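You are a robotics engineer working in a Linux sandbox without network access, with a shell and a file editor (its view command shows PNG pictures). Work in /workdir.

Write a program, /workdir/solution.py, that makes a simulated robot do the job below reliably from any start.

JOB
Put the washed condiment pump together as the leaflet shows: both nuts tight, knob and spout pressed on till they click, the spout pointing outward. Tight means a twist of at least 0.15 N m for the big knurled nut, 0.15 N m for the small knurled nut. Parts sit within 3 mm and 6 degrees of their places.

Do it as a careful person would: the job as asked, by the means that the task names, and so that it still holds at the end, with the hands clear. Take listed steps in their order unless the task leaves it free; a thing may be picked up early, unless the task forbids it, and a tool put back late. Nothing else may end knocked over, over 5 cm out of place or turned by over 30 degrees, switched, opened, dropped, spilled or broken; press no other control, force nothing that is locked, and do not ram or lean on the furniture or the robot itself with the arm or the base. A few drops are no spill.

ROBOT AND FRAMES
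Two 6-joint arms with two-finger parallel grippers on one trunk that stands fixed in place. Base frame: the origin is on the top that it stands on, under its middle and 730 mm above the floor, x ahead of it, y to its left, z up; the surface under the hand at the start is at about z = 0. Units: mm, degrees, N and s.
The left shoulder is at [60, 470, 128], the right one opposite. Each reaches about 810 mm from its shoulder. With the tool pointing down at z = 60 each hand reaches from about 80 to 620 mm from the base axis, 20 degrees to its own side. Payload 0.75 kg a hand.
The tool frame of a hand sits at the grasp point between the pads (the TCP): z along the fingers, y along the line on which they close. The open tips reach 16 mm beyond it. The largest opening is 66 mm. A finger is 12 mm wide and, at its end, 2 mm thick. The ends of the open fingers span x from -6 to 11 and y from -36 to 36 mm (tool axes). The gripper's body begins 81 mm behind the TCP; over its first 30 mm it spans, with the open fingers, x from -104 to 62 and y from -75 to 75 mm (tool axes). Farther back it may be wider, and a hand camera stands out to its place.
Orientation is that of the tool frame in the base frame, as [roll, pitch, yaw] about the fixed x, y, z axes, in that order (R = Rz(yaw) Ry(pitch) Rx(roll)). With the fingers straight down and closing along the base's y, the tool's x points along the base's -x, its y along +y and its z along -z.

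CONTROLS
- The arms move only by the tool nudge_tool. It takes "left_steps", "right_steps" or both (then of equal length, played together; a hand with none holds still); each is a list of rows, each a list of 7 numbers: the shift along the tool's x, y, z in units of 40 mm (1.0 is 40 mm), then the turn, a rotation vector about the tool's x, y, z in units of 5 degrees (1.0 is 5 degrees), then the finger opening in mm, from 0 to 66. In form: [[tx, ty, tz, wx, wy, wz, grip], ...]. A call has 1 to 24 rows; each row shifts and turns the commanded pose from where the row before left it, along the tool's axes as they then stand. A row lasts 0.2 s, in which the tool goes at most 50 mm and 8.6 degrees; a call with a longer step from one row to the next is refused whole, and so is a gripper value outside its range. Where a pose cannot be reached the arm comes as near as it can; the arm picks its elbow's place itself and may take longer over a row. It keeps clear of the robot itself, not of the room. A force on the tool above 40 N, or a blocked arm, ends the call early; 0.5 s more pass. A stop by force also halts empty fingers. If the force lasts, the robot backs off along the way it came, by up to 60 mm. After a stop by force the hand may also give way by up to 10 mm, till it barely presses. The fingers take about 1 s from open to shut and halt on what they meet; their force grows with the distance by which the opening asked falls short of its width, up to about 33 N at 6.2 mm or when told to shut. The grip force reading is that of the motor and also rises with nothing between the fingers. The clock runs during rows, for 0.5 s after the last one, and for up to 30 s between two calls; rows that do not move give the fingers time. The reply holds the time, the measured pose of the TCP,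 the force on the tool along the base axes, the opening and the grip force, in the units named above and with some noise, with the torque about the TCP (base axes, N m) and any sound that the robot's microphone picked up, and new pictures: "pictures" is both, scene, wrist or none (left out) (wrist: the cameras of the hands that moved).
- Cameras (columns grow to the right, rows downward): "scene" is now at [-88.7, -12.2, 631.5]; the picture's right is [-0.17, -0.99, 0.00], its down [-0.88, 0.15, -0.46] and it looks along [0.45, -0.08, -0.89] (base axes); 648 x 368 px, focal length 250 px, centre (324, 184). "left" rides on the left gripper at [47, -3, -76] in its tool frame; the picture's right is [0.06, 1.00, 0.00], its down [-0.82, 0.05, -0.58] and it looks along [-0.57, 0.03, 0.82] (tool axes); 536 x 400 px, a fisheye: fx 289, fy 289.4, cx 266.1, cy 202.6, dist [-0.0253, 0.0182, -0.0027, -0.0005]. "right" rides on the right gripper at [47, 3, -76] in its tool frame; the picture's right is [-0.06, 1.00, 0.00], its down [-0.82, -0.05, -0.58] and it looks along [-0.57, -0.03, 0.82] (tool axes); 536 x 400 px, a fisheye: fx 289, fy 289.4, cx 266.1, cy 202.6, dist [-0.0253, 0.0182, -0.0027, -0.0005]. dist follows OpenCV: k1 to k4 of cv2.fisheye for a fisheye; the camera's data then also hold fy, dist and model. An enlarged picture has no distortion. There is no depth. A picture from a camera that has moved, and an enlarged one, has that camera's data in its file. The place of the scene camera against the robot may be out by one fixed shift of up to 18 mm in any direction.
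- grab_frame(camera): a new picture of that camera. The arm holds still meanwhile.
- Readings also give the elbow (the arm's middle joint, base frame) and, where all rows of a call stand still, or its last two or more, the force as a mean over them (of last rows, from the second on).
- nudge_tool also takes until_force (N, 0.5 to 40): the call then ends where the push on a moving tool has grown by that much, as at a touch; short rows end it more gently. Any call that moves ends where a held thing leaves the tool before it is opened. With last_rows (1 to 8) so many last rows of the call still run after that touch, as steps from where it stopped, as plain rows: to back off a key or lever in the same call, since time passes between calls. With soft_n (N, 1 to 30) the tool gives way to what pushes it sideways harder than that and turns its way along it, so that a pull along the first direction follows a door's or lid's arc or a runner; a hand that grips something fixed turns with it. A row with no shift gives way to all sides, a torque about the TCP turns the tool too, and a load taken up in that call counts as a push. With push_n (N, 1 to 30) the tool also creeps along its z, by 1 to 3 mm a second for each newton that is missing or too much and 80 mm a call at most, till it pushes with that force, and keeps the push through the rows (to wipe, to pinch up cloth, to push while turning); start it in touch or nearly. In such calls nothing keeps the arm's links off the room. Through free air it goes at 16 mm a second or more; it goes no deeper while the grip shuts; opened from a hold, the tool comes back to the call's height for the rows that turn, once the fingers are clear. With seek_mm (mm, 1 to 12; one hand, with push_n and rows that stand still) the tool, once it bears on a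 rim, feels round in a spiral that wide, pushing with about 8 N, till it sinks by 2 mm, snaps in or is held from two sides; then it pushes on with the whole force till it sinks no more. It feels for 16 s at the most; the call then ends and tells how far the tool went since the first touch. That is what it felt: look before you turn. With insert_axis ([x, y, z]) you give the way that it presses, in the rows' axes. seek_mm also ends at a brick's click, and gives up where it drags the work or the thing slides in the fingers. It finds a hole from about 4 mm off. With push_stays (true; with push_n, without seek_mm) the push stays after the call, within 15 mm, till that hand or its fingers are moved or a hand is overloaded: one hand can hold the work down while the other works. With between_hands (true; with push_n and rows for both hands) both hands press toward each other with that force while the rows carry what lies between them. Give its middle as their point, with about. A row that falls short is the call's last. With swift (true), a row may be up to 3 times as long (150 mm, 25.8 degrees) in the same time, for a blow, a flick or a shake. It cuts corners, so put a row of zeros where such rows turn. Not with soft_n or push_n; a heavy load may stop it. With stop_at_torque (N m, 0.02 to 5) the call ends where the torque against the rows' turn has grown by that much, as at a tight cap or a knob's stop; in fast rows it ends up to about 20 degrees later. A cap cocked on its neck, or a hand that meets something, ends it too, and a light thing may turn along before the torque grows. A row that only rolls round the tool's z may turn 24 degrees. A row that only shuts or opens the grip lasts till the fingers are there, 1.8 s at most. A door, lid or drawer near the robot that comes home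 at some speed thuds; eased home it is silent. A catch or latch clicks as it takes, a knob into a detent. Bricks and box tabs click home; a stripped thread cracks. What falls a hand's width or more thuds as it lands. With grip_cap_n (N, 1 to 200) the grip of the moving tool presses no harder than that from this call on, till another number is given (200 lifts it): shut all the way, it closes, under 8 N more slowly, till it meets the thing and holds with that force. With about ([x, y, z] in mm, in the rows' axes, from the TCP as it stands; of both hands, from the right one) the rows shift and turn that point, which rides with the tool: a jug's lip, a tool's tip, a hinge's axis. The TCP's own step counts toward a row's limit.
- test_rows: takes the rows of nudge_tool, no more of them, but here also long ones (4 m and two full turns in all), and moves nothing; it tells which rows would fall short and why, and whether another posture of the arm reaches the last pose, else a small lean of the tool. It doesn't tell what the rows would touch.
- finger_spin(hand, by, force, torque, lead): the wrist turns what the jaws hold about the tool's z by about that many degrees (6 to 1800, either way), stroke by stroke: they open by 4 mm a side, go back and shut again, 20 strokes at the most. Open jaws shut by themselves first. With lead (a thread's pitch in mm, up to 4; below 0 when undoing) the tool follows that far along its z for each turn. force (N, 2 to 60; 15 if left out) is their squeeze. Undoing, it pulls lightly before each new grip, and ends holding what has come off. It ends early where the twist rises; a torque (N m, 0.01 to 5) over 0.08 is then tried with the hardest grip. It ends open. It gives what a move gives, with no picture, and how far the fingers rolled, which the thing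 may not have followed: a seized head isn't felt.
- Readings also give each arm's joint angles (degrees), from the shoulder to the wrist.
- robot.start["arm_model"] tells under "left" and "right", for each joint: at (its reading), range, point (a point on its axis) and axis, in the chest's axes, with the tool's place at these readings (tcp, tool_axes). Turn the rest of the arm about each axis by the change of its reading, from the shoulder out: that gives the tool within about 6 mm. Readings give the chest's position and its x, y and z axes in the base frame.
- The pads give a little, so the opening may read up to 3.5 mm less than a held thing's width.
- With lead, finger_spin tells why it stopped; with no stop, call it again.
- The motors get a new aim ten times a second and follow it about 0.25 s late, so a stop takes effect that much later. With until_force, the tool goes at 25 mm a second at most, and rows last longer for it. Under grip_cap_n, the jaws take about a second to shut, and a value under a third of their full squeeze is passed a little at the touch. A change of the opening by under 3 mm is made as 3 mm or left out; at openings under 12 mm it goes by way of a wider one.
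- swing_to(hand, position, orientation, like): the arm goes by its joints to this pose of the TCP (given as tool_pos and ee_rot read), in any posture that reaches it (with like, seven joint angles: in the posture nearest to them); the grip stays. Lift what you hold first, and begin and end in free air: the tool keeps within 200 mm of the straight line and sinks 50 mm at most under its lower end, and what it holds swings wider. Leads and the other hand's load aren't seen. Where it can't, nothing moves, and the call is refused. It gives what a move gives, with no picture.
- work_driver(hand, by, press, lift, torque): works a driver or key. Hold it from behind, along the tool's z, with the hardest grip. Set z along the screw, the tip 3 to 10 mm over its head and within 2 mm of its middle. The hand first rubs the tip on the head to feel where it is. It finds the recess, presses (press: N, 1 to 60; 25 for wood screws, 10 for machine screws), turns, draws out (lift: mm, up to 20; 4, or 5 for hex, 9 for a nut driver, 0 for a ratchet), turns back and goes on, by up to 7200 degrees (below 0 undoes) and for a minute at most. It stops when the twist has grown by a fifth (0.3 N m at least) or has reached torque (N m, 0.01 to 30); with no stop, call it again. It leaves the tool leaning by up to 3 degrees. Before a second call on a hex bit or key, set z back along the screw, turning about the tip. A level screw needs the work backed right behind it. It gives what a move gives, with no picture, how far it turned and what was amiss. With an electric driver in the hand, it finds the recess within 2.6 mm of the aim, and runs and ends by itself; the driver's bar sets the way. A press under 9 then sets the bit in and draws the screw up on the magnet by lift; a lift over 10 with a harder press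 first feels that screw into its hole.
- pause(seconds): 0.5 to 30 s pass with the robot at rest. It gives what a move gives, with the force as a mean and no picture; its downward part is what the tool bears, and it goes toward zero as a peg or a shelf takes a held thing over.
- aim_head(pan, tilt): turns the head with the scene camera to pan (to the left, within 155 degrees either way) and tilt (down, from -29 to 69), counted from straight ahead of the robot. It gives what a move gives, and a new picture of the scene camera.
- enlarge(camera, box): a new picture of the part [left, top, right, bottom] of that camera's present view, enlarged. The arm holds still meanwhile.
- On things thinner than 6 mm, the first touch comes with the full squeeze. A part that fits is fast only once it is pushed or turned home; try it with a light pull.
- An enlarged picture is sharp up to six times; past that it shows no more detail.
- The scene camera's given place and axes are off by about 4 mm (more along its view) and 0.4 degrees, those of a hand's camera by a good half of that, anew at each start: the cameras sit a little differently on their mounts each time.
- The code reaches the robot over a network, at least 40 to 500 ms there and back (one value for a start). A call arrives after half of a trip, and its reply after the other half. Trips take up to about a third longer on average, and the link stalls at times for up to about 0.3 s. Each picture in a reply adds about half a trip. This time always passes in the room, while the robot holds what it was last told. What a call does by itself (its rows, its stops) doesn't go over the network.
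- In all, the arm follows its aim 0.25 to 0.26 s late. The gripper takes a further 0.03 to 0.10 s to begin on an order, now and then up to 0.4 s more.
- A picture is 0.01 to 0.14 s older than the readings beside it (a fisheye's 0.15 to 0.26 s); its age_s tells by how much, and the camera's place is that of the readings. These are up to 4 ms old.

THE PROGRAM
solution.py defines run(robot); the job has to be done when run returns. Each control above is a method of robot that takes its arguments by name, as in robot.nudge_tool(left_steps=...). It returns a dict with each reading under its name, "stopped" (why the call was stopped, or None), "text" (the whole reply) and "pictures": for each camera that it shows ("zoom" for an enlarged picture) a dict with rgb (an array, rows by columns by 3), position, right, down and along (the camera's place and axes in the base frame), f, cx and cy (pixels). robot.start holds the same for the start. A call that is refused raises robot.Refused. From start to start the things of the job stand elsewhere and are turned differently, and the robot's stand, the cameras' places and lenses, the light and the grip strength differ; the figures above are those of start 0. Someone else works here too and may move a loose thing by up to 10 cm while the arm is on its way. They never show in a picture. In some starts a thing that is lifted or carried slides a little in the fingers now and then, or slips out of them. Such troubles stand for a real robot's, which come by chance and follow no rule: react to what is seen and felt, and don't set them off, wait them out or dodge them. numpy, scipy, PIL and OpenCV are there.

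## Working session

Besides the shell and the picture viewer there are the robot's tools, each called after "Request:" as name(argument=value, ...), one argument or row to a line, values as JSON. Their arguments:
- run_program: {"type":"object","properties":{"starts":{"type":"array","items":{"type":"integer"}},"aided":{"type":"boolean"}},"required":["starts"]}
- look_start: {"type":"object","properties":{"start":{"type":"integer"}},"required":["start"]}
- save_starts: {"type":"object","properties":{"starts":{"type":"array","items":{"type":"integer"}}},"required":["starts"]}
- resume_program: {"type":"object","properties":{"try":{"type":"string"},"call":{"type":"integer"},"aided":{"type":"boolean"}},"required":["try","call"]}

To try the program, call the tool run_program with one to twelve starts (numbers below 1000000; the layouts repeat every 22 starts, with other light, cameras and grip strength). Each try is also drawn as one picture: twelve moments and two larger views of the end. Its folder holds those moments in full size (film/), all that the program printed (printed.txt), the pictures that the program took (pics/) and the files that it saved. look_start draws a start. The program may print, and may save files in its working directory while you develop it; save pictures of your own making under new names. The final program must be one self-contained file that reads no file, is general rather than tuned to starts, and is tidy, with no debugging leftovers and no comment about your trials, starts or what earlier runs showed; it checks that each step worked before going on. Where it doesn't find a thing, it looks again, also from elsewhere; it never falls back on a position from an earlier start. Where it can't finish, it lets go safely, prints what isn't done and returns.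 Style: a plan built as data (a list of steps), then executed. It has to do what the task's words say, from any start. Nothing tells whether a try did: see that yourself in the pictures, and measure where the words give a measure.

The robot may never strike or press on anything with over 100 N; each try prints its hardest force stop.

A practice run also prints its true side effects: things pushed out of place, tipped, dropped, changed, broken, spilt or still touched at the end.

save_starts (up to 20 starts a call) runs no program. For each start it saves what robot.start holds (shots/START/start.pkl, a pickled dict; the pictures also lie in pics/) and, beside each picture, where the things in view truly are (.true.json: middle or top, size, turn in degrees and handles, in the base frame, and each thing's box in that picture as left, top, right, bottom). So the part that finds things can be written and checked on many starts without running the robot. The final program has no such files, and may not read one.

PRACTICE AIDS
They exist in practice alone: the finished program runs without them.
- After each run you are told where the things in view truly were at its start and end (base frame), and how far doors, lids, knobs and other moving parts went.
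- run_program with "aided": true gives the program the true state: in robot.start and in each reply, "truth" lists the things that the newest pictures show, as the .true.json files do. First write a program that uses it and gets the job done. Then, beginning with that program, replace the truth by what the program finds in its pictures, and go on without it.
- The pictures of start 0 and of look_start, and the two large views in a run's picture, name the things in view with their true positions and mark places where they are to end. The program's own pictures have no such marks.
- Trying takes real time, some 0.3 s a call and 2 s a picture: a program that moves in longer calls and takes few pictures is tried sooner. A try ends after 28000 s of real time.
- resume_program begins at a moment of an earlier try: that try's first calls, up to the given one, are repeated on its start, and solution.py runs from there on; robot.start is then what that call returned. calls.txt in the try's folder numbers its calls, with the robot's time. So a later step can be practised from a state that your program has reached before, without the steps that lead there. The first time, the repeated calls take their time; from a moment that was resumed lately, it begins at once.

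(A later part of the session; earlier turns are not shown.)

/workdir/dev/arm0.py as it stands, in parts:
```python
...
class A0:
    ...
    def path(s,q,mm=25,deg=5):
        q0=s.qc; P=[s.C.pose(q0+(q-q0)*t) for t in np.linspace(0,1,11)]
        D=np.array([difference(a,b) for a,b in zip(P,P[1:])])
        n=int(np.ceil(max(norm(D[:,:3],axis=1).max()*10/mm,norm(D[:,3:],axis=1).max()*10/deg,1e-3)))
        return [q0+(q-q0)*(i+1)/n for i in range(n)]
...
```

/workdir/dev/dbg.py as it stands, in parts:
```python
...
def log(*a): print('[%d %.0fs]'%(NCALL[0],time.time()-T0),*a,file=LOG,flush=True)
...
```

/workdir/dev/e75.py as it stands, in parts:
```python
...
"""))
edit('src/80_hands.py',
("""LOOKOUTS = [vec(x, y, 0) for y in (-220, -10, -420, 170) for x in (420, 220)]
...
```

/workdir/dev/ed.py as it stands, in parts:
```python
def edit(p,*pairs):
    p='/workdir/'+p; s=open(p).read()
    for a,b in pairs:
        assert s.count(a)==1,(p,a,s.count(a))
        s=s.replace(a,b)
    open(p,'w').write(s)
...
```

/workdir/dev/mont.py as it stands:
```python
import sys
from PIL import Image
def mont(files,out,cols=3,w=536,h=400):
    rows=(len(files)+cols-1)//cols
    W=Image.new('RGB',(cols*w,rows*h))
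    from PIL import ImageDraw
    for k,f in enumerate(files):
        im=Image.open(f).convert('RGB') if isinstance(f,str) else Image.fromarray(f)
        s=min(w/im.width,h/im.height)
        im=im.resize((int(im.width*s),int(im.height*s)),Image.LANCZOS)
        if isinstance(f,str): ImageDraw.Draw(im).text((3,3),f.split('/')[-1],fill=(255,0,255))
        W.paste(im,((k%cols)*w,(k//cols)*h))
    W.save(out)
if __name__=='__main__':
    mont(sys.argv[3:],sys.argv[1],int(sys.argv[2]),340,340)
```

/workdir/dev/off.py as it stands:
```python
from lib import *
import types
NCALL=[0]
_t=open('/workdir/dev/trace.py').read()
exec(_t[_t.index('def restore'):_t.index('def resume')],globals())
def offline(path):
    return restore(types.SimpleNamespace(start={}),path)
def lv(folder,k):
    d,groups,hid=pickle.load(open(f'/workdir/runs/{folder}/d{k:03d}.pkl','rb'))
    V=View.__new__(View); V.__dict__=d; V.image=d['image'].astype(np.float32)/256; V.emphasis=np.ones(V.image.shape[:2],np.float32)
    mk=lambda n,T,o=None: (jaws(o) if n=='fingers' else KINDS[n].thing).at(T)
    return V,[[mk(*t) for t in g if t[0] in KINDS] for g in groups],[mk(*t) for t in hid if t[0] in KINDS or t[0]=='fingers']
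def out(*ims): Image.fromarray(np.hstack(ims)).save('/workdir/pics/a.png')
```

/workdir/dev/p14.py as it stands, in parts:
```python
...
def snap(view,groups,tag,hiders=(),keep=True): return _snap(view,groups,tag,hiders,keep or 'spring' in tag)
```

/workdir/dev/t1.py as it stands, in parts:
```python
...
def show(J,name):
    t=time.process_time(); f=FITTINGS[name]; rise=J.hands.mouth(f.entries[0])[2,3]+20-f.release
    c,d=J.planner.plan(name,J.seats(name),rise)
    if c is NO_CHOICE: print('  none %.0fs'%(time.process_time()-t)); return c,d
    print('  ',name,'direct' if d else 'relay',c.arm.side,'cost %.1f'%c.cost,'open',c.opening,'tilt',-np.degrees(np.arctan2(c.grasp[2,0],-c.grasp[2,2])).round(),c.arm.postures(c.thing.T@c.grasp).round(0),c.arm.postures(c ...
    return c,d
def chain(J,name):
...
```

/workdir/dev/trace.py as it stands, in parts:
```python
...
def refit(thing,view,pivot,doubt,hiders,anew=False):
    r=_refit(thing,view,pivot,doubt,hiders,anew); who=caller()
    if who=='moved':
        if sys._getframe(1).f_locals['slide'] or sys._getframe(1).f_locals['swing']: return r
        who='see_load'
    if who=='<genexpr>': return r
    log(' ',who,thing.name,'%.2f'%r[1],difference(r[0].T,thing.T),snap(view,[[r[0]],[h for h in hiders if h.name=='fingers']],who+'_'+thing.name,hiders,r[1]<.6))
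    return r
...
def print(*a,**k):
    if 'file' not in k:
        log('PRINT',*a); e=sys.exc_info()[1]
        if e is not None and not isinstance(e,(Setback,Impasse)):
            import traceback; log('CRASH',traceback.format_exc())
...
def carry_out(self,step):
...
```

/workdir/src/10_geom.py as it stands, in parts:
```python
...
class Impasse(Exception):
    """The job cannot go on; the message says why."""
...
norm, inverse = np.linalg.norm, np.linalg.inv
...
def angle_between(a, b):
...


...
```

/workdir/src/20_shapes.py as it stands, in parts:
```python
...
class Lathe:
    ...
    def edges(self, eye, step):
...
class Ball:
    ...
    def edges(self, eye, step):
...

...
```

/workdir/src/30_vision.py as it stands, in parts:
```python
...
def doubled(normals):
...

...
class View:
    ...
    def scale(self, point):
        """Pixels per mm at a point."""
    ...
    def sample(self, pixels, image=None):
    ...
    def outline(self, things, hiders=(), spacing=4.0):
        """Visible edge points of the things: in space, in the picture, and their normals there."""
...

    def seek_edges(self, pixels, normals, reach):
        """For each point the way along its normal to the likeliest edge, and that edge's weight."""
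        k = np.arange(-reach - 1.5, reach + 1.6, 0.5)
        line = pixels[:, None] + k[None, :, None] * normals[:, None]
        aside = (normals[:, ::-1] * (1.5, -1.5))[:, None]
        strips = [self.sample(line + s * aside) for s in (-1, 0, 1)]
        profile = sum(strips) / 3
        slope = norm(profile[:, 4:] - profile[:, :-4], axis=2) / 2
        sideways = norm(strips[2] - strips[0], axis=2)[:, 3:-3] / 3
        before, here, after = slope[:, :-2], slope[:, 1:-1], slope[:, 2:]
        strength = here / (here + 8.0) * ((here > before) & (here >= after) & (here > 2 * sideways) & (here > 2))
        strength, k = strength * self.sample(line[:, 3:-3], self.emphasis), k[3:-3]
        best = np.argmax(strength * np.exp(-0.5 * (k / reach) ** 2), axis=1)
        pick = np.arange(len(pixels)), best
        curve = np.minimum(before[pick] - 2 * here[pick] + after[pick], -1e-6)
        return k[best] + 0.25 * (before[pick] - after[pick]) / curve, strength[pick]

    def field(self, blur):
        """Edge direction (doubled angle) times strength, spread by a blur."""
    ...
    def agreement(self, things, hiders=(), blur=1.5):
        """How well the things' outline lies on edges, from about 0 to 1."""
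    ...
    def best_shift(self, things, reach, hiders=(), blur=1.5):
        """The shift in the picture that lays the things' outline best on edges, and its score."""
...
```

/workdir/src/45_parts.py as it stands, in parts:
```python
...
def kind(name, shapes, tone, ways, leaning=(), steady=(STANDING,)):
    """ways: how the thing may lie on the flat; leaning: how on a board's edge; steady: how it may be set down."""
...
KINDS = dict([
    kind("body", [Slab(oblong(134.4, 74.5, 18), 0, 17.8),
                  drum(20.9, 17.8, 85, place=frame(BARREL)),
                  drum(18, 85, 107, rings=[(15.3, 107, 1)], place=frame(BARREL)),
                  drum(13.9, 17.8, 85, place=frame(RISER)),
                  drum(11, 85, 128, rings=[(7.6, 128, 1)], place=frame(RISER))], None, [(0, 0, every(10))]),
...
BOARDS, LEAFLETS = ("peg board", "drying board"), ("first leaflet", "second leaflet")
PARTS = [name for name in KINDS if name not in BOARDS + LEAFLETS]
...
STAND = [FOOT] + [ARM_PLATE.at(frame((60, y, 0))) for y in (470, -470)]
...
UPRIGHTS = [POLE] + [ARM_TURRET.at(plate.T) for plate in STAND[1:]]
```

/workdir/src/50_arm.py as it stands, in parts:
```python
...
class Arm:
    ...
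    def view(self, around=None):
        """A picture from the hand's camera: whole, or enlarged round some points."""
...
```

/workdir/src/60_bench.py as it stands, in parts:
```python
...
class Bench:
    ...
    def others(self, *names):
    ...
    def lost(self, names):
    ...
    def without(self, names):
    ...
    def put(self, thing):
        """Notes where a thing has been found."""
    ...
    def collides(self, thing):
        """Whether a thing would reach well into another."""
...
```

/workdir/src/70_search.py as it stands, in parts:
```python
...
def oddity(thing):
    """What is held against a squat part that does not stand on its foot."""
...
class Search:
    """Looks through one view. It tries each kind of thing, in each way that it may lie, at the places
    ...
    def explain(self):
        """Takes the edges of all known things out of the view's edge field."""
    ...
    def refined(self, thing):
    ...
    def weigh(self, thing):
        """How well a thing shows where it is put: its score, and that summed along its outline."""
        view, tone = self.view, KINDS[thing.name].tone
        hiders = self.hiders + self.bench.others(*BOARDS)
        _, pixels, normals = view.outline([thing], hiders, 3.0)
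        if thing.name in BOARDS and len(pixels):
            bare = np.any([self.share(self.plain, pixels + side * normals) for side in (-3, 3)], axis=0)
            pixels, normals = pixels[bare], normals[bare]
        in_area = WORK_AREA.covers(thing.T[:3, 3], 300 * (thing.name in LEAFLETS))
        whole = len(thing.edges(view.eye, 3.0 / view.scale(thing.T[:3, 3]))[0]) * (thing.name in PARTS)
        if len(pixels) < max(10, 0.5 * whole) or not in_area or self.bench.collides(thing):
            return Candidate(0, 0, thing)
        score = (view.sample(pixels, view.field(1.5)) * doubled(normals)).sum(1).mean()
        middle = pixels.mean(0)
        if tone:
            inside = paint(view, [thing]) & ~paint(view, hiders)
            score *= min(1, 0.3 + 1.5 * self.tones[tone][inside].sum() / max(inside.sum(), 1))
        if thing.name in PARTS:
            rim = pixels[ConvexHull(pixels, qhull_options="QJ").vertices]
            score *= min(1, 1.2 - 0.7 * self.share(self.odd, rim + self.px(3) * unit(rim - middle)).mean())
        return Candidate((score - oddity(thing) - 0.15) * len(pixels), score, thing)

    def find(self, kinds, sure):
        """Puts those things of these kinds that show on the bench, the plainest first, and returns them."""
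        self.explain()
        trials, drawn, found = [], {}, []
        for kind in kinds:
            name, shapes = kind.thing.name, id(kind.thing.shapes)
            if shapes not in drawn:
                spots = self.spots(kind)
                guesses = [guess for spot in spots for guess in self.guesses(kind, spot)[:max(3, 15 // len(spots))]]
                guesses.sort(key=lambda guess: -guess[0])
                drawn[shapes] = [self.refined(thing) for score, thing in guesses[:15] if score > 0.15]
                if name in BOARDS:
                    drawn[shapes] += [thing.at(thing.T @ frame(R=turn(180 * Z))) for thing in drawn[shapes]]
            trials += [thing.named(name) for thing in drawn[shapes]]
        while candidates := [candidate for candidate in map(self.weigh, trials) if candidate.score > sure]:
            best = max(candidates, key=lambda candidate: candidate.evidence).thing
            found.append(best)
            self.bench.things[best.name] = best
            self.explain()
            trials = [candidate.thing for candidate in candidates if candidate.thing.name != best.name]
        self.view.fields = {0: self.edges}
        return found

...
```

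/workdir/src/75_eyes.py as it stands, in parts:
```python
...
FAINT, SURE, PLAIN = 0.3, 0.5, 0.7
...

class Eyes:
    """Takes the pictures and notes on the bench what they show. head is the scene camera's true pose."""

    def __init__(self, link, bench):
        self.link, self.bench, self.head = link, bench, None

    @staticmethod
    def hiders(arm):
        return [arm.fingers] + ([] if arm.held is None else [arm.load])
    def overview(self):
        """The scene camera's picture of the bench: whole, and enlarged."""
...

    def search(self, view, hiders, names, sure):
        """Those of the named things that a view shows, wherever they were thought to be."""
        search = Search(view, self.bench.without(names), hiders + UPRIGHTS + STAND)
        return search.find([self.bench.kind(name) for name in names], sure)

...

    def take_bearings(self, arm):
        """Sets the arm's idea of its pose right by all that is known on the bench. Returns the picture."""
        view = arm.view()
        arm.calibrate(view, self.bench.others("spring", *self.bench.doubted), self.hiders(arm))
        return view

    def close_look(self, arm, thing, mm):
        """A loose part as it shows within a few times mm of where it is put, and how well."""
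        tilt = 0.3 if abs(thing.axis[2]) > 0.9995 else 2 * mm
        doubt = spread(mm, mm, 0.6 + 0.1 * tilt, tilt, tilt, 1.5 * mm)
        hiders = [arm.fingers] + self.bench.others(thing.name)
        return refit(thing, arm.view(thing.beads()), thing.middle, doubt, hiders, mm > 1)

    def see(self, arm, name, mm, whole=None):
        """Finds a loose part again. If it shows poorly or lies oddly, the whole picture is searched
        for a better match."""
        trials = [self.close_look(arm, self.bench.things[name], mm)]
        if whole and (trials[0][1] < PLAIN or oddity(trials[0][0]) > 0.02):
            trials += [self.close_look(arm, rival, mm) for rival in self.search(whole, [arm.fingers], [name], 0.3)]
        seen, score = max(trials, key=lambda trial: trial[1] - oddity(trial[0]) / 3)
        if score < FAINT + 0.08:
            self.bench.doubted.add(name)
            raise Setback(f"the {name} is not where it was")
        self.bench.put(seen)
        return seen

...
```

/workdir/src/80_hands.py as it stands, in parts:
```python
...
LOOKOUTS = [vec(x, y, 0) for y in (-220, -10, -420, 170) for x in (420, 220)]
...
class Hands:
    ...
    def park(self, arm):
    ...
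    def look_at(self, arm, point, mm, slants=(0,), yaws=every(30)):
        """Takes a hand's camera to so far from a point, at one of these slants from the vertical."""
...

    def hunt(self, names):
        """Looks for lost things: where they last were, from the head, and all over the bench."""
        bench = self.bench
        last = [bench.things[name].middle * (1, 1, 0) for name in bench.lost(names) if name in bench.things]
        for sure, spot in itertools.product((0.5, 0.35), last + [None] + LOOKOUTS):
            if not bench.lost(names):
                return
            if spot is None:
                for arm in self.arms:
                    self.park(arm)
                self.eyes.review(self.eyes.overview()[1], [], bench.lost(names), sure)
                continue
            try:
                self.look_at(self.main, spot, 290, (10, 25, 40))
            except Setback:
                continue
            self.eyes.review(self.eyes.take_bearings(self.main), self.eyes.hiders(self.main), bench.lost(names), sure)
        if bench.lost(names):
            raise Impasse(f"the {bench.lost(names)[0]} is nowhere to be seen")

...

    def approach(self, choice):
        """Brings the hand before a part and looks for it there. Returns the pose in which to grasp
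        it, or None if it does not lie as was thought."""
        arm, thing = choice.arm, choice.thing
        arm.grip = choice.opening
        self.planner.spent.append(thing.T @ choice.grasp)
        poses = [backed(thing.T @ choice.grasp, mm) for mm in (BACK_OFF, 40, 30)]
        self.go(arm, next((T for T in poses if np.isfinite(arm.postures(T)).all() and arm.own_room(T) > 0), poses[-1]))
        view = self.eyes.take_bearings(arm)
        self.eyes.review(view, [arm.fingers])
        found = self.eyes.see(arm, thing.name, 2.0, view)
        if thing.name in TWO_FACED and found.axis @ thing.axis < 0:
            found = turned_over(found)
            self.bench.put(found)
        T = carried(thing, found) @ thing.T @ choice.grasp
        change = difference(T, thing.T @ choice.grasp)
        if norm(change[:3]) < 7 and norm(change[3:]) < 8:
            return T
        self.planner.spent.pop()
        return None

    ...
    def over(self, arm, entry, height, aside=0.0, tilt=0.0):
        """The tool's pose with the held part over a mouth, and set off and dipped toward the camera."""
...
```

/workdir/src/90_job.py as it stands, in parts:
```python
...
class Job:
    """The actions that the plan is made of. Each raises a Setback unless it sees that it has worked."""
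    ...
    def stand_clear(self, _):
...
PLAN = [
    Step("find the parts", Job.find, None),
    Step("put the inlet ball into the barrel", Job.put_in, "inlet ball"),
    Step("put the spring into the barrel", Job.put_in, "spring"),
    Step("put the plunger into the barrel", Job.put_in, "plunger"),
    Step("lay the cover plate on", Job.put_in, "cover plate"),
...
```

View /workdir/pics/a.png

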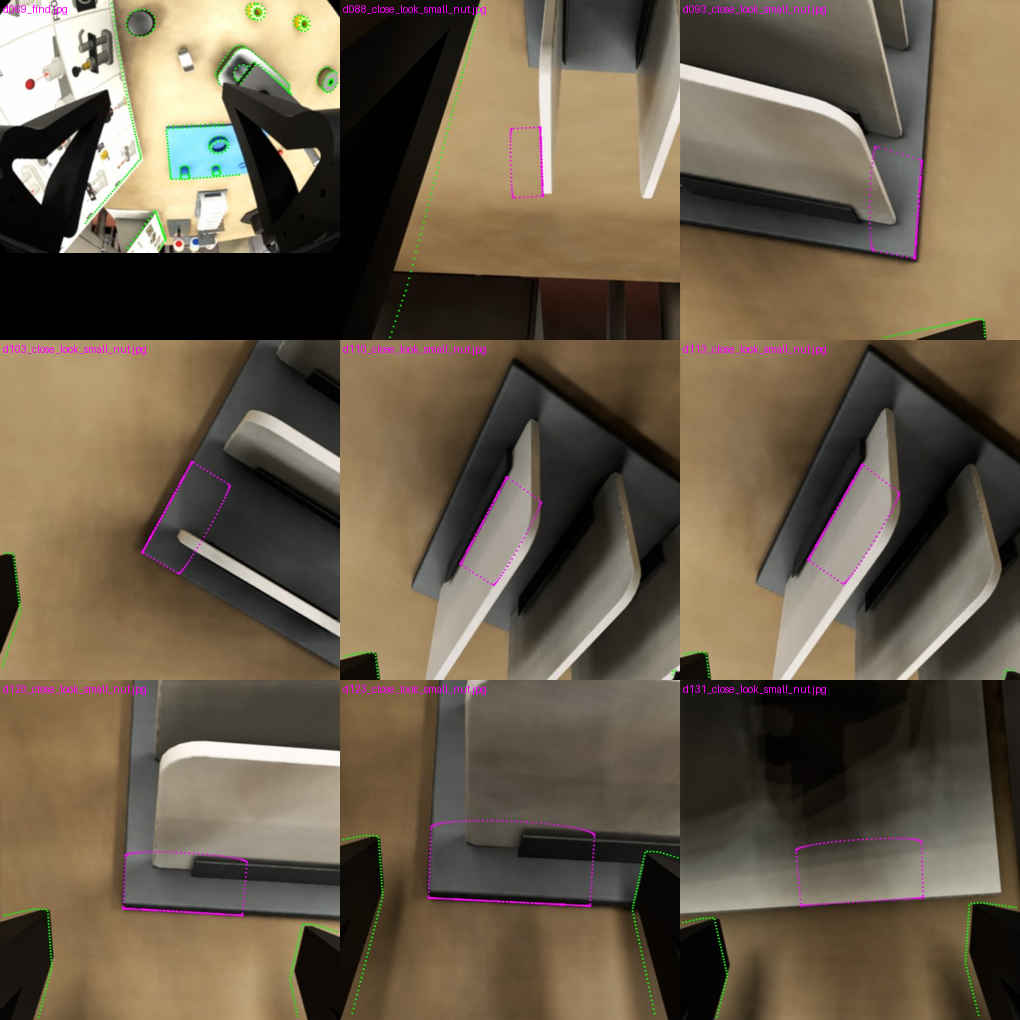

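```bash
cd /workdir; cp -r src /tmp/src076; cat dev/lib.py | head -30; cat dev/det.py | head -40; cat dev/t52.py | head -30; ls runs/0{57,72,73,74,75,76}_*/d*.pkl | wc -l
```

```text
import glob, pickle, json, sys, os, time
for _f in sorted(glob.glob('/workdir/src/[0-9]*.py')):
    exec(compile(open(_f).read(), _f, 'exec'), globals())
from PIL import Image
sys.path.insert(0,'/workdir/dev')
from mont import mont
np.set_printoptions(precision=2,suppress=True,linewidth=170)
def draw(view, things, hiders=(), up=1, crop=None, color=(255,0,255), spacing=4.0, base=None):
    im=np.clip(view.image,0,255).astype(np.uint8) if base is None else base
    _,px,_=view.outline(things,hiders,spacing)
    o=np.zeros(2)
    if crop is not None and len(px):
        lo=np.maximum(px.min(0)-crop,0).astype(int); hi=(px.max(0)+crop).astype(int)
        im=im[lo[1]:hi[1],lo[0]:hi[0]]; o=lo
    im=cv2.resize(im,None,fx=up,fy=up,interpolation=cv2.INTER_CUBIC)
    for p in px:
        q=((p-o+0.5)*up-0.5)*16
        cv2.circle(im,(int(q[0]),int(q[1])),14,color,-1,cv2.LINE_AA,4)
    return im
def survey_rec(s):
    d=glob.glob(f'/workdir/runs/00[78]_start{s}')[0]
    L=pickle.load(open(d+'/rec.pkl','rb'))
    truth={}
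    for n,k,r in L:
        for o in r.get('truth',[]) or []: truth[(o['name'],tuple(o['centre']))]=o
    scene=[r for n,k,r in L if n=='aim_head'][0]['pictures']['scene']
    zooms=[r['pictures']['zoom'] for n,k,r in L if n=='enlarge']
    return scene,zooms,list(truth.values())
def mosaic_of(scene,zooms):
    tiles=[]
from lib import *
NM={'pump body':'body','big knurled nut':'big nut','small knurled nut':'small nut','plunger knob':'knob','pump spout':'spout'}
def detect(s):
    sc,zs,tr=survey_rec(s); V=View(sc); locate_camera(V); M=View(mosaic_of(sc,zs),V.T); B=Bench(); ts=[time.time()]
    S=Search(V,B,UPRIGHTS+STAND); S.find([KINDS[n] for n in LEAFLETS],.35); S=Search(M,B,UPRIGHTS+STAND)
    for names in ((BOARDS,.4),(['body'],.4),(PARTS[1:9],.6),(PARTS[1:],.35)): S.find([KINDS[n] for n in B.lost(names[0])],names[1]); ts.append(time.time())
    return B,M,S,tr,np.diff(ts)
def report(s,B,M,tr,dt):
    out=[]; CT=pickle.load(open('/workdir/dev/camT.pkl','rb'))
    for n in KINDS:
        c=[o for o in tr if NM.get(o['name'],o['name'])==('portion collar' if 'collar' in n else 'leaflet' if 'leaflet' in n else n)]
        if n not in B.things: out.append(n+' MISSING'+('' if c else '(no truth)')); continue
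        t=B.things[n]
        if not c: continue
        o=min(c,key=lambda o:norm(t.middle-o['centre'])); d=t.middle-o['centre']; tl=angle_between(t.axis,Z); dtl=abs(tl-o['tilt'])
        if n in TWO_FACED: dtl=min(dtl,abs(180-tl-o['tilt']))
        if 'ball' in n or 'leaflet' in n: dtl=0
        a=M.agreement([t],B.others(n,*BOARDS))
        if 'leaflet' in n:
            a=M.agreement([t],B.others(n,*BOARDS))
            if t.T[1,3]<200 and a<.55: out.append('leaflet %s %.2f'%(t.T[:3,3].round(0),a))
            continue
        if norm(d)>4.5 or dtl>5 or a<.42: out.append('%s %s tilt %.0f/%d a%.2f'%(n,d.round(0),tl,o['tilt'],a))
    print(s,dt.round(0),'; '.join(out),flush=True)
def one(s):
    B,M,S,tr,dt=detect(s); report(s,B,M,tr,dt)
    im=draw(M,B.others(),UPRIGHTS,1,spacing=5); C=S.clutter()
    for c,p in zip(C,M.project(C*(1,1,0))): cv2.circle(im,(int(p[0]),int(p[1])),3,(0,int(255-3*c[2]),int(3*c[2])),-1)
    Image.fromarray(im).save(f'/workdir/pics/det{s}.jpg',quality=85)
    pickle.dump({n:t.T for n,t in B.things.items()},open(f'/workdir/pics/det{s}.pkl','wb'))
if __name__=='__main__':
    from multiprocessing import Pool
    L=[int(a) for a in sys.argv[1:]] or range(20)
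    with Pool(2) as p: p.map(one,L,1)
from off import *
import glob
def pic(f):
    d=json.load(open(f[:-4]+'.json')); return dict(d,rgb=np.array(Image.open(f).convert('RGB')))
def views(run):
    f=sorted(glob.glob(f'/workdir/runs/{run}/pics/*_scene.png'))[1]; sc=pic(f); zs=[pic(z) for z in sorted(glob.glob(f'/workdir/runs/{run}/pics/*_zoom.png'))[:9]]
    T=pickle.load(open(f'/workdir/runs/{run}/state_1.pkl','rb'))['head']; return View(sc,T),View(mosaic_of(sc,zs),T)
if __name__=='__main__':
  for run in sys.argv[1:]:
    V,M=views(run); J=offline(run+'/state_1.pkl'); B=Bench(); B.things={n:t for n,t in J.bench.things.items() if 'leaf' in n}
    S=Search(M,B,UPRIGHTS+STAND)
    logs=np.log(np.maximum(M.image,0)+6); bare=S.area&~paint(M,B.others()); med=np.median(logs[bare],axis=0); L=logs-med
    o=[]
    for n in BOARDS:
        t=J.bench.things.get(n) or KINDS[n].thing.at(frame(vec(293,35,0),turn(Z*-90)))
        m=paint(M,[t]); v=np.median(L[m],axis=0); o.append('%s warm %.2f cool %.2f light %.2f share %.2f'%(n[:3],v[0]-v[1],v[2]-v[1],v.mean(),S.tones['blue'][m].mean()))
    leaf=paint(M,[J.bench.things['first leaflet']]); v=np.median(L[leaf],axis=0)
    print(run,np.exp(med).round(0),*o,'| leaf %.2f %.2f %.2f'%(v[0]-v[1],v[2]-v[1],v.mean()),flush=True)
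1277
```

```bash
cd /workdir/dev; cat > t86.py <<'E'
from off import *
import collections
def thin(V,things,hid,cell):
    _,px,nm=V.outline(things,hid)
    if len(px)<8: return 0,1
    key=np.round(px/(4*cell)).astype(int)@(1,4096)
    k=np.unique(key,return_index=True)[1]
    return float((V.sample(px[k],V.field(1.5))*doubled(nm[k])).sum(1).mean()),len(k)/len(px)
R=collections.defaultdict(list)
for f in sorted(glob.glob('/workdir/runs/07[2-6]_*/d*_*.jpg')+glob.glob('/workdir/runs/057_*/d*_*.jpg')):
    folder,n=f.split('/')[-2:]; k=int(n[1:4]); tag=n[5:-4]
    if tag.startswith(('find','cal','pump')) or not os.path.exists(f'/workdir/runs/{folder}/d{k:03d}.pkl'): continue
    V,g,hid=lv(folder,k)
    a=V.agreement(g[0],hid); b,r=thin(V,g[0],hid,1); c,r2=thin(V,g[0],hid,.7)
    R[tag].append((a,b,c,r,r2))
    if abs(a-b)>.07: print(folder,n,'%.2f -> %.2f %.2f kept %.2f %.2f'%(a,b,c,r,r2))
for t,v in R.items(): v=np.array(v); print(t,len(v),v.mean(0),(v[:,1]-v[:,0]).std().round(3))
E
export OMP_NUM_THREADS=1 OPENBLAS_NUM_THREADS=1; time python t86.py
```

```text
076_start3306 d088_close_look_small_nut.jpg 0.59 -> 0.33 0.38 kept 0.39 0.47
076_start3318 d159_close_look_second_collar.jpg 0.56 -> 0.42 0.46 kept 0.75 0.81
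shows_in_barrel_spring 52 [0.22 0.22 0.22 0.9  0.95] 0.007
fitted_plunger 265 [0.12 0.12 0.12 0.95 0.97] 0.012
see_load_spout 45 [0.53 0.54 0.54 0.78 0.89] 0.022
close_look_spring 87 [0.56 0.56 0.56 0.97 0.99] 0.004
see_load_spring 157 [0.55 0.55 0.55 0.92 0.96] 0.009
close_look_small_nut 29 [0.44 0.43 0.43 0.81 0.88] 0.053
see_load_small_nut 23 [0.56 0.57 0.57 0.92 0.96] 0.015
close_look_spout 26 [0.5  0.51 0.51 0.83 0.92] 0.014
see_touching_small_nut 11 [0.58 0.57 0.58 0.93 0.97] 0.012
fitted_small_nut 16 [0.52 0.51 0.51 0.82 0.88] 0.017
see_load_inlet_ball 10 [0.55 0.56 0.55 0.97 1.  ] 0.01
see_load_first_collar 4 [0.58 0.58 0.58 0.99 1.  ] 0.004
close_look_knob 11 [0.4  0.4  0.41 0.86 0.93] 0.008
see_touching_cover_plate 2 [0.58 0.57 0.58 0.88 0.98] 0.007
see_load_big_nut 6 [0.56 0.56 0.56 0.87 0.93] 0.016
fitted_big_nut 7 [0.57 0.57 0.57 0.83 0.88] 0.01
close_look_plunger 23 [0.55 0.56 0.55 0.81 0.9 ] 0.014
see_load_plunger 14 [0.53 0.55 0.54 0.81 0.9 ] 0.014
close_look_first_collar 1 [-0.   -0.   -0.    0.88  0.93] 0.0
shows_in_barrel_inlet_ball 1 [0.6 0.6 0.6 1.  1. ] 0.0
fitted_spout 7 [0.56 0.55 0.56 0.85 0.93] 0.015
close_look_cover_plate 1 [0.59 0.6  0.6  0.87 0.97] 0.0
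see_touching_spring 25 [0.51 0.5  0.5  0.81 0.88] 0.009
see_load_outlet_ball 1 [0.58 0.58 0.58 1.   1.  ] 0.0
see_load_knob 6 [0.56 0.56 0.56 0.84 0.92] 0.014
fitted_knob 1 [0.6  0.6  0.6  0.83 0.91] 0.0
see_touching_big_nut 5 [0.54 0.53 0.54 0.9  0.96] 0.004
top 20 [0.73 0.74 0.74 0.93 0.96] 0.007
close_look_second_collar 1 [0.56 0.42 0.46 0.75 0.81] 0.0
real	0m43.346s
user	0m33.280s
sys	0m6.369s
```

```bash
cd /workdir; grep -n "def view" -A32 src/50_arm.py; grep -n "outline(" src/*.py; grep -h "close_look" runs/07[2346]_*/log.txt | grep -v small_nut.jpg.*3306 | python3 -c "
import sys,re,collections
import numpy as np
R=collections.defaultdict(list)
for l in sys.stdin:
    m=re.search(r'close_look ([a-z ]+) (-?\d\.\d\d)',l)
    if m: R[m[1]].append(float(m[2]))
for k,v in R.items(): print(k,len(v),np.percentile(v,[2,5,10,25,50,90]).round(2))
"; grep -B3 -A3 d159 runs/076_start3318/log.txt | cut -c1-200
```

```text
268:    def view(self, around=None):
269-        """A picture from the hand's camera: whole, or enlarged round some points."""
270-        camera = self.camera_at(self.q)
271-        if around is None:
272-            return View(self.link("grab_frame", camera=self.side)["pictures"][self.side], camera)
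273-        self.lens.T, size = camera, self.lens.size
274-        pixels = np.clip(self.lens.project(around), 0, size)
275-        half = np.clip(np.ptp(pixels, axis=0).max() / 2 + 15, 80, 150)
276-        middle = np.clip((pixels.min(0) + pixels.max(0)) / 2, half, size - half)
277-        box = [int(edge) for edge in (*(middle - half), *(middle + half))]
278-        return View(self.link("enlarge", camera=self.side, box=box)["pictures"]["zoom"], camera)
279-
280-    def calibrate(self, view, things, hiders, rolls=(0,)):
281-        """Corrects the arm's errors, and the view's pose, by things whose places are known. Tells
282-        whether they show well enough for that."""
283-        q = self.q
284-        camera = self.camera_at(q)
285-        H = np.transpose([difference(self.camera_at(q, self.errors + 0.01 * e), camera) * 100 for e in np.eye(18)])
286-        lever = np.eye(6)
287-        lever[:3, 3:] = np.radians(np.cross(np.eye(3), view.eye - view.on_level(view.centre, 0)[0])).T
288-        doubt = H @ self.doubt @ H.T + spread(0.3, 0.3, 0.3, 0.08, 0.08, 0.08) \
289-            + lever @ spread(0.5, 0.5, 0.4, 0.15, 0.15, 0.2) @ lever.T
290-        found = sight(things, view, view.eye, doubt, hiders, rolls)
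291-        if found.share < 0.55 or found.count < 60:
292-            return False
293-        shown = difference(inverse(found.move) @ camera, camera)
294-        gain = self.doubt @ H.T
295-        self.errors = self.errors + gain @ np.linalg.solve(doubt, shown)
296-        learnt = found.information @ np.linalg.solve(np.eye(6) + doubt @ found.information, gain.T)
297-        self.doubt = self.doubt - gain @ learnt
298-        view.T = self.camera_at(q) @ inverse(camera) @ view.T
299-        return True
src/30_vision.py:79:    def outline(self, things, hiders=(), spacing=4.0):
src/30_vision.py:143:        _, pixels, normals = self.outline(things, hiders)
src/30_vision.py:150:        _, pixels, normals = self.outline(things, hiders, 5.0)
src/30_vision.py:168:        points, pixels, normals = view.outline([thing.moved(move) for thing in things], hiders)
src/30_vision.py:193:    points, pixels, normals = view.outline(things, hiders)
src/30_vision.py:214:            points, pixels, normals = view.outline([thing.moved(spun) for thing in things], hiders)
src/70_search.py:97:        for pixel in np.round(self.view.outline(known, self.hiders, 2.0)[1]).astype(int):
src/70_search.py:151:            _, pixels, normals = view.outline([thing], (), np.clip(thing.radius / 10, 3, 12) * scale)
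src/70_search.py:177:        _, pixels, normals = view.outline([thing], hiders, 3.0)
src/75_eyes.py:87:            in_sight = len(view.outline([thing], before)[0]) / view.scale(thing.middle) > thing.radius
inlet ball 98 [0.7  0.77 0.8  0.85 0.9  0.94]
spring 137 [0.29 0.53 0.56 0.59 0.62 0.7 ]
plunger 104 [0.53 0.55 0.56 0.74 0.78 0.85]
cover plate 85 [0.62 0.63 0.65 0.69 0.72 0.79]
small nut 117 [0.21 0.34 0.45 0.63 0.72 0.86]
big nut 98 [0.65 0.66 0.66 0.68 0.71 0.8 ]
outlet ball 85 [0.66 0.69 0.76 0.79 0.84 0.89]
spout 150 [0.43 0.52 0.57 0.65 0.72 0.81]
first collar 76 [0.72 0.73 0.77 0.83 0.86 0.9 ]
second collar 92 [0.77 0.8  0.8  0.84 0.86 0.9 ]
knob 87 [0.32 0.37 0.57 0.66 0.77 0.84]
[486 1614s]   cal 0.69 406 [ 0.32  0.17 -0.62  0.1   0.1   0.01] 
[487 1616s]   close_look second collar 0.88 [-1.92 -0.59 -1.01  0.34  8.33 -0.79] d157_close_look_second_collar.jpg
[487 1617s] FIND ['second collar'] 0.3 1s -> second collar [ 251. -291.   16.] tilt 0 a0.70 d158_find.jpg
[488 1618s]   close_look second collar 0.56 [ 0.12 -0.11 -1.68 -0.11 -0.12 -0.01] d159_close_look_second_collar.jpg
[488 1621s] PLAN second collar direct right cost 1.4 open 40 tilt 10.0 [ 58.   1. 134. -21.  53. -73.] [54. 12. 90. -9. 72. 57.] [ 252. -293.   12.] [ 342. -137.  131.]
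[489 1623s] go right [ 61.  -5. 128. -19.  65. -75.] miss [ 0.34 -0.92  0.39  0.08 -0.19 -0.18] lag [-0.11 -0.67 -0.34  0.05 -0.09 -0.01]
[490 1624s] TEXT grab_frame taken
```

```bash
cd /workdir; cat > /tmp/e1.py <<'E'
import sys; sys.path.insert(0,'/workdir/dev')
from ed import edit
edit('src/30_vision.py',
('''    def seek_edges(self''','''    def contour(self, things, hiders=(), spacing=4.0):
        """The outline's pixels and normals, thinned where rims that are seen edge-on crowd together."""
        _, pixels, normals = self.outline(things, hiders, spacing)
        kept = np.unique(np.round(pixels / spacing) @ (1, self.size[0]), return_index=True)[1]
        return pixels[kept], normals[kept]

    def seek_edges(self'''),
("        _, pixels, normals = self.outline(things, hiders)\n","        pixels, normals = self.contour(things, hiders)\n"),
("        _, pixels, normals = self.outline(things, hiders, 5.0)\n","        pixels, normals = self.contour(things, hiders, 5.0)\n"),
)
edit('src/70_search.py',
("            _, pixels, normals = view.outline([thing], (), np.clip","            pixels, normals = view.contour([thing], (), np.clip"),
("        _, pixels, normals = view.outline([thing], hiders, 3.0)\n","        pixels, normals = view.contour([thing], hiders, 3.0)\n"),
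('''        whole = len(thing.edges(view.eye, 3.0 / view.scale(thing.T[:3, 3]))[0]) * (thing.name in PARTS)
        if len(pixels) < max(10, 0.5 * whole) or not in_area or self.bench.collides(thing):
''','''        edges = thing.edges(view.eye, 4.0 / view.scale(thing.T[:3, 3]))[0]
        hidden = thing.name in PARTS and len(view.outline([thing], hiders)[0]) < len(edges) / 2
        if len(pixels) < 10 or hidden or not in_area or self.bench.collides(thing):
'''),
('''    def find(self, kinds, sure):''','''    def trials(self, kind):
        """The best guesses for a kind of thing all over the view, refined."""
        spots = self.spots(kind)
        guesses = [guess for spot in spots for guess in self.guesses(kind, spot)[:max(3, 15 // len(spots))]]
        guesses.sort(key=lambda guess: -guess[0])
        return [self.refined(thing) for score, thing in guesses[:15] if score > 0.15]

    def proposals(self, kind):
        """A few different ways in which a thing may lie in the view, however faintly it shows there."""
        self.explain()
        things = []
        for _, score, thing in sorted(map(self.weigh, self.trials(kind)), key=lambda candidate: -candidate.evidence):
            alike = (norm(thing.middle - other.middle) < 8 and thing.axis @ other.axis > 0.9 for other in things)
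            if score > 0.22 and not any(alike):
                things.append(thing)
        self.view.fields = {0: self.edges}
        return things[:4]

    def find(self, kinds, sure):'''),
('''                spots = self.spots(kind)
                guesses = [guess for spot in spots for guess in self.guesses(kind, spot)[:max(3, 15 // len(spots))]]
                guesses.sort(key=lambda guess: -guess[0])
                drawn[shapes] = [self.refined(thing) for score, thing in guesses[:15] if score > 0.15]
''','''                drawn[shapes] = self.trials(kind)
'''),
)
s=open('src/75_eyes.py').read()
a=s.index('    def search(self'); b=s.index('    def take_bearings')
s=s[:a]+'''    def proposals(self, view, hiders, names):
        """Where a view may show the named things, wherever they were thought to be."""
        search = Search(view, self.bench.without(names), hiders + UPRIGHTS + STAND)
        return [thing for name in names for thing in search.proposals(self.bench.kind(name))]

    def rivals(self, arm, view, names):
        """The same for a hand's picture, each with a close look: the things, and how well they show."""
        return [self.close_look(arm, thing, 2.0) for thing in self.proposals(view, self.hiders(arm), names)]

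    def review(self, arm, view, wanted=(), sure=SURE):
        """Looks for the wanted things, and for any loose part that does not show where it should."""
        bench, names = self.bench, list(wanted)
        for thing in bench.others(*wanted, *bench.fitted, *BOARDS, *LEAFLETS):
            before = self.hiders(arm) + UPRIGHTS + bench.others(thing.name, *BOARDS)
            in_sight = len(view.outline([thing], before)[0]) / view.scale(thing.middle) > thing.radius
            if thing.name in bench.doubted or (in_sight and view.best_shift([thing], 5, before)[1] < FAINT):
                names.append(thing.name)
        for thing, score in sorted(self.rivals(arm, view, names), key=merit, reverse=True) if names else ():
            if score > sure and thing.name in names and not bench.without(names).collides(thing):
                bench.put(thing)
                names.remove(thing.name)

'''+s[b:]
open('src/75_eyes.py','w').write(s)
edit('src/75_eyes.py',
('''class Eyes:''','''def merit(trial):
    thing, score = trial
    return score - oddity(thing) / 3


class Eyes:'''),
('''        hiders = [arm.fingers] + self.bench.others(thing.name)
''','''        hiders = self.hiders(arm) + self.bench.without([thing.name, *self.bench.doubted]).others()
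'''),
('''        trials = [self.close_look(arm, self.bench.things[name], mm)]
        if whole and (trials[0][1] < PLAIN or oddity(trials[0][0]) > 0.02):
            trials += [self.close_look(arm, rival, mm) for rival in self.search(whole, [arm.fingers], [name], 0.3)]
        seen, score = max(trials, key=lambda trial: trial[1] - oddity(trial[0]) / 3)
''','''        thing = self.bench.things[name]
        trials = [self.close_look(arm, thing, mm)]
        if whole and (trials[0][1] < PLAIN or oddity(trials[0][0]) > 0.02):
            rivals = self.rivals(arm, whole, [name])
            trials += [(rival, score - 0.12 * (norm(rival.middle - thing.middle) > 20)) for rival, score in rivals]
        seen, score = max(trials, key=merit)
'''))
s=open('src/80_hands.py').read()
a=s.index('    def hunt(self'); b=s.index('    def approach')
s=s[:a]+'''    def nearer(self, point, preference=0):
        """The arm that is nearer to a point, if by more than the preference for the main one."""
        return min(self.arms, key=lambda arm: norm(arm.chain.shoulder - point) - preference * (arm is self.main))

    def lookouts(self, names):
        """Where to look for lost things: where they last were, where the head may see them, and all over."""
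        bench = self.bench
        yield from [bench.things[name].middle * (1, 1, 0) for name in bench.lost(names) if name in bench.things]
        for arm in self.arms:
            self.park(arm)
        for thing in self.eyes.proposals(self.eyes.overview()[1], [], bench.lost(names)):
            if bench.lost([thing.name]):
                yield thing.middle * (1, 1, 0)
        yield from LOOKOUTS

    def hunt(self, names):
        """Finds those of the named things that are lost. It is less choosy the second time round."""
        if not self.bench.lost(names):
            return
        for sure in (SURE, FAINT + 0.1):
            for spot in self.lookouts(names):
                arm = self.nearer(spot, 300)
                with contextlib.suppress(Setback):
                    self.look_at(arm, spot, 290, (10, 25, 40))
                    self.eyes.review(arm, self.eyes.take_bearings(arm), self.bench.lost(names), sure)
                if not self.bench.lost(names):
                    return
        raise Impasse(f"the {self.bench.lost(names)[0]} is nowhere to be seen")

    def inspect(self, name):
        """Has the nearer hand take a close look at a loose part."""
        middle = self.bench.things[name].middle
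        arm = self.nearer(middle)
        self.look_at(arm, middle, 180, (0, 15, 30))
        self.eyes.see(arm, name, 3.0, self.eyes.take_bearings(arm))

'''+s[b:]
s=s.replace("self.eyes.review(view, [arm.fingers])","self.eyes.review(arm, view)")
open('src/80_hands.py','w').write(s)
E
python /tmp/e1.py; cat >> dev/trace.py <<'E'
_proposals=Search.proposals
def proposals(self,kind):
    t=time.process_time(); r=_proposals(self,kind)
    log('PROPOSE',kind.thing.name,'%.0fs'%(time.process_time()-t),'->','; '.join('%s tilt %.0f a%.2f'%(x.middle.round(0),angle_between(x.axis,Z),self.view.agreement([x],self.hiders+self.bench.others(x.name,*BOARDS))) for x in r),snap(self.view,[r,self.bench.others()],'find',self.hiders,False)); return r
Search.proposals=proposals
_review=Eyes.review
def review(self,arm,view,wanted=(),sure=SURE):
    old=dict(self.bench.things); _review(self,arm,view,wanted,sure)
    for n,t in self.bench.things.items():
        if old.get(n) is not t and n not in self.bench.fitted[1:]: log('REVIEW PUT',n,t.middle.round(0),'tilt %.0f'%angle_between(t.axis,Z),'was',old[n].middle.round(0) if n in old else None)
Eyes.review=review
E
sed -i "s/log(' ',who,thing.name,'%.2f'%r\[1\],difference(r\[0\].T,thing.T),/log(' ',who,thing.name,'%.2f'%r[1],difference(r[0].T,thing.T),r[0].middle.round(0) if who=='close_look' else '',/" dev/trace.py; grep -n "log(' ',who" dev/trace.py; cat dev/build.py; ls dev/p*.py | tail -3
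cd dev; export OMP_NUM_THREADS=1 OPENBLAS_NUM_THREADS=1; cat > t87.py <<'E'
from off import *
J=offline('076_start3306/state_r209.pkl')
for k in (69,70,71,72,73,74,75,81,82,83,124,125,126,127,128,129):
    try: V,g,hid=lv('076_start3306',k)
    except FileNotFoundError: continue
    t=time.time(); S=Search(V,J.bench.without(['small nut']),hid+UPRIGHTS+STAND)
    r=S.proposals(KINDS['small nut']); S.explain()
    print(k,'%.1fs'%(time.time()-t),['%s %.0f %.2f'%(x.middle.round(),angle_between(x.axis,Z),S.weigh(x).score) for x in r])
E
python t87.py
```

```text
19:    log(' ',who,thing.name,'%.2f'%r[1],difference(r[0].T,thing.T),r[0].middle.round(0) if who=='close_look' else '',snap(view,[[r[0]],[h for h in hiders if h.name=='fingers']],who+'_'+thing.name,hiders,r[1]<.6))
import glob,sys
src=''.join(open(f).read() for f in sorted(glob.glob('/workdir/src/[0-9]*.py')))
for f in sys.argv[1:]: src+='\n\n'+open('/workdir/dev/'+f).read()
open('/workdir/solution.py','w').write(src); compile(src,'solution.py','exec'); print(len(src.splitlines()),'lines')
dev/p8.py
dev/p9.py
dev/plot.py
69 0.6s ['[ 415. -184.   17.] 90 0.53']
70 2.8s ['[  54. -616.   17.] 84 0.50', '[ 356. -608.    7.] 0 0.24', '[ 354. -604.   18.] 79 0.32', '[ 361. -606.   17.] 86 0.27']
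71 0.8s ['[ 414. -184.   17.] 90 0.39']
72 1.0s ['[541. 298.   7.] 0 0.28', '[289. 250.  18.] 72 0.43', '[564. 321.   7.] 0 0.22']
73 0.7s []
74 0.8s ['[293. 222.  17.] 82 0.30', '[386. 263.  17.] 90 0.22']
75 0.9s ['[ 495. -531.   17.] 89 0.37', '[ 545. -531.   17.] 89 0.35', '[ 529. -531.   17.] 89 0.34', '[ 417. -531.   17.] 89 0.33']
81 0.7s ['[ 670. -532.   17.] 89 0.33', '[ 476. -392.   25.] 97 0.31']
82 3.0s ['[  54. -616.   17.] 84 0.50', '[ 354. -603.    7.] 0 0.24', '[ 354. -604.   18.] 79 0.32']
83 0.7s ['[ 415. -184.   17.] 90 0.44']
124 0.9s ['[373. 311.   7.] 0 0.24', '[287. 317.  17.] 89 0.35', '[296. 284.  17.] 91 0.28', '[302. 256.  17.] 89 0.26']
125 2.7s ['[  54. -616.   17.] 84 0.51', '[ 356. -608.    7.] 0 0.24', '[ 354. -604.   18.] 79 0.32', '[344. 207.  17.] 86 0.29']
126 0.7s ['[ 415. -184.   17.] 90 0.43']
127 0.9s ['[286. 219.  18.] 77 0.49', '[674. 328.   7.] 0 0.31', '[538. 297.   7.] 0 0.27']
128 0.6s []
129 0.8s ['[288. 237.  17.] 80 0.31']
```

```bash
cd /workdir; cat > dev/p40.py <<'E'
def run(robot):
    job=Job(robot); job.carry_out(PLAN[0]); H,B=job.hands,job.bench
    for spot in LOOKOUTS:
        arm=H.nearer(spot,300)
        try: H.look_at(arm,spot,290,(10,25,40))
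        except Setback: continue
        view=H.eyes.take_bearings(arm)
        for name in PARTS:
            if name=='second collar': continue
            for seen,score in H.eyes.rivals(arm,view,[name]):
                t=B.things[name]
                log('RIVAL',name,'%.2f'%score,'dist %.0f'%norm(seen.middle-t.middle),'ang %.0f'%angle_between(seen.axis,t.axis),'range %.0f'%norm(seen.middle-view.eye),seen.middle.round(0),'tilt %.0f'%angle_between(seen.axis,Z))
    job.stand_clear(None)
E
python dev/build.py dbg.py trace.py p40.py
```

```text
2801 lines
```

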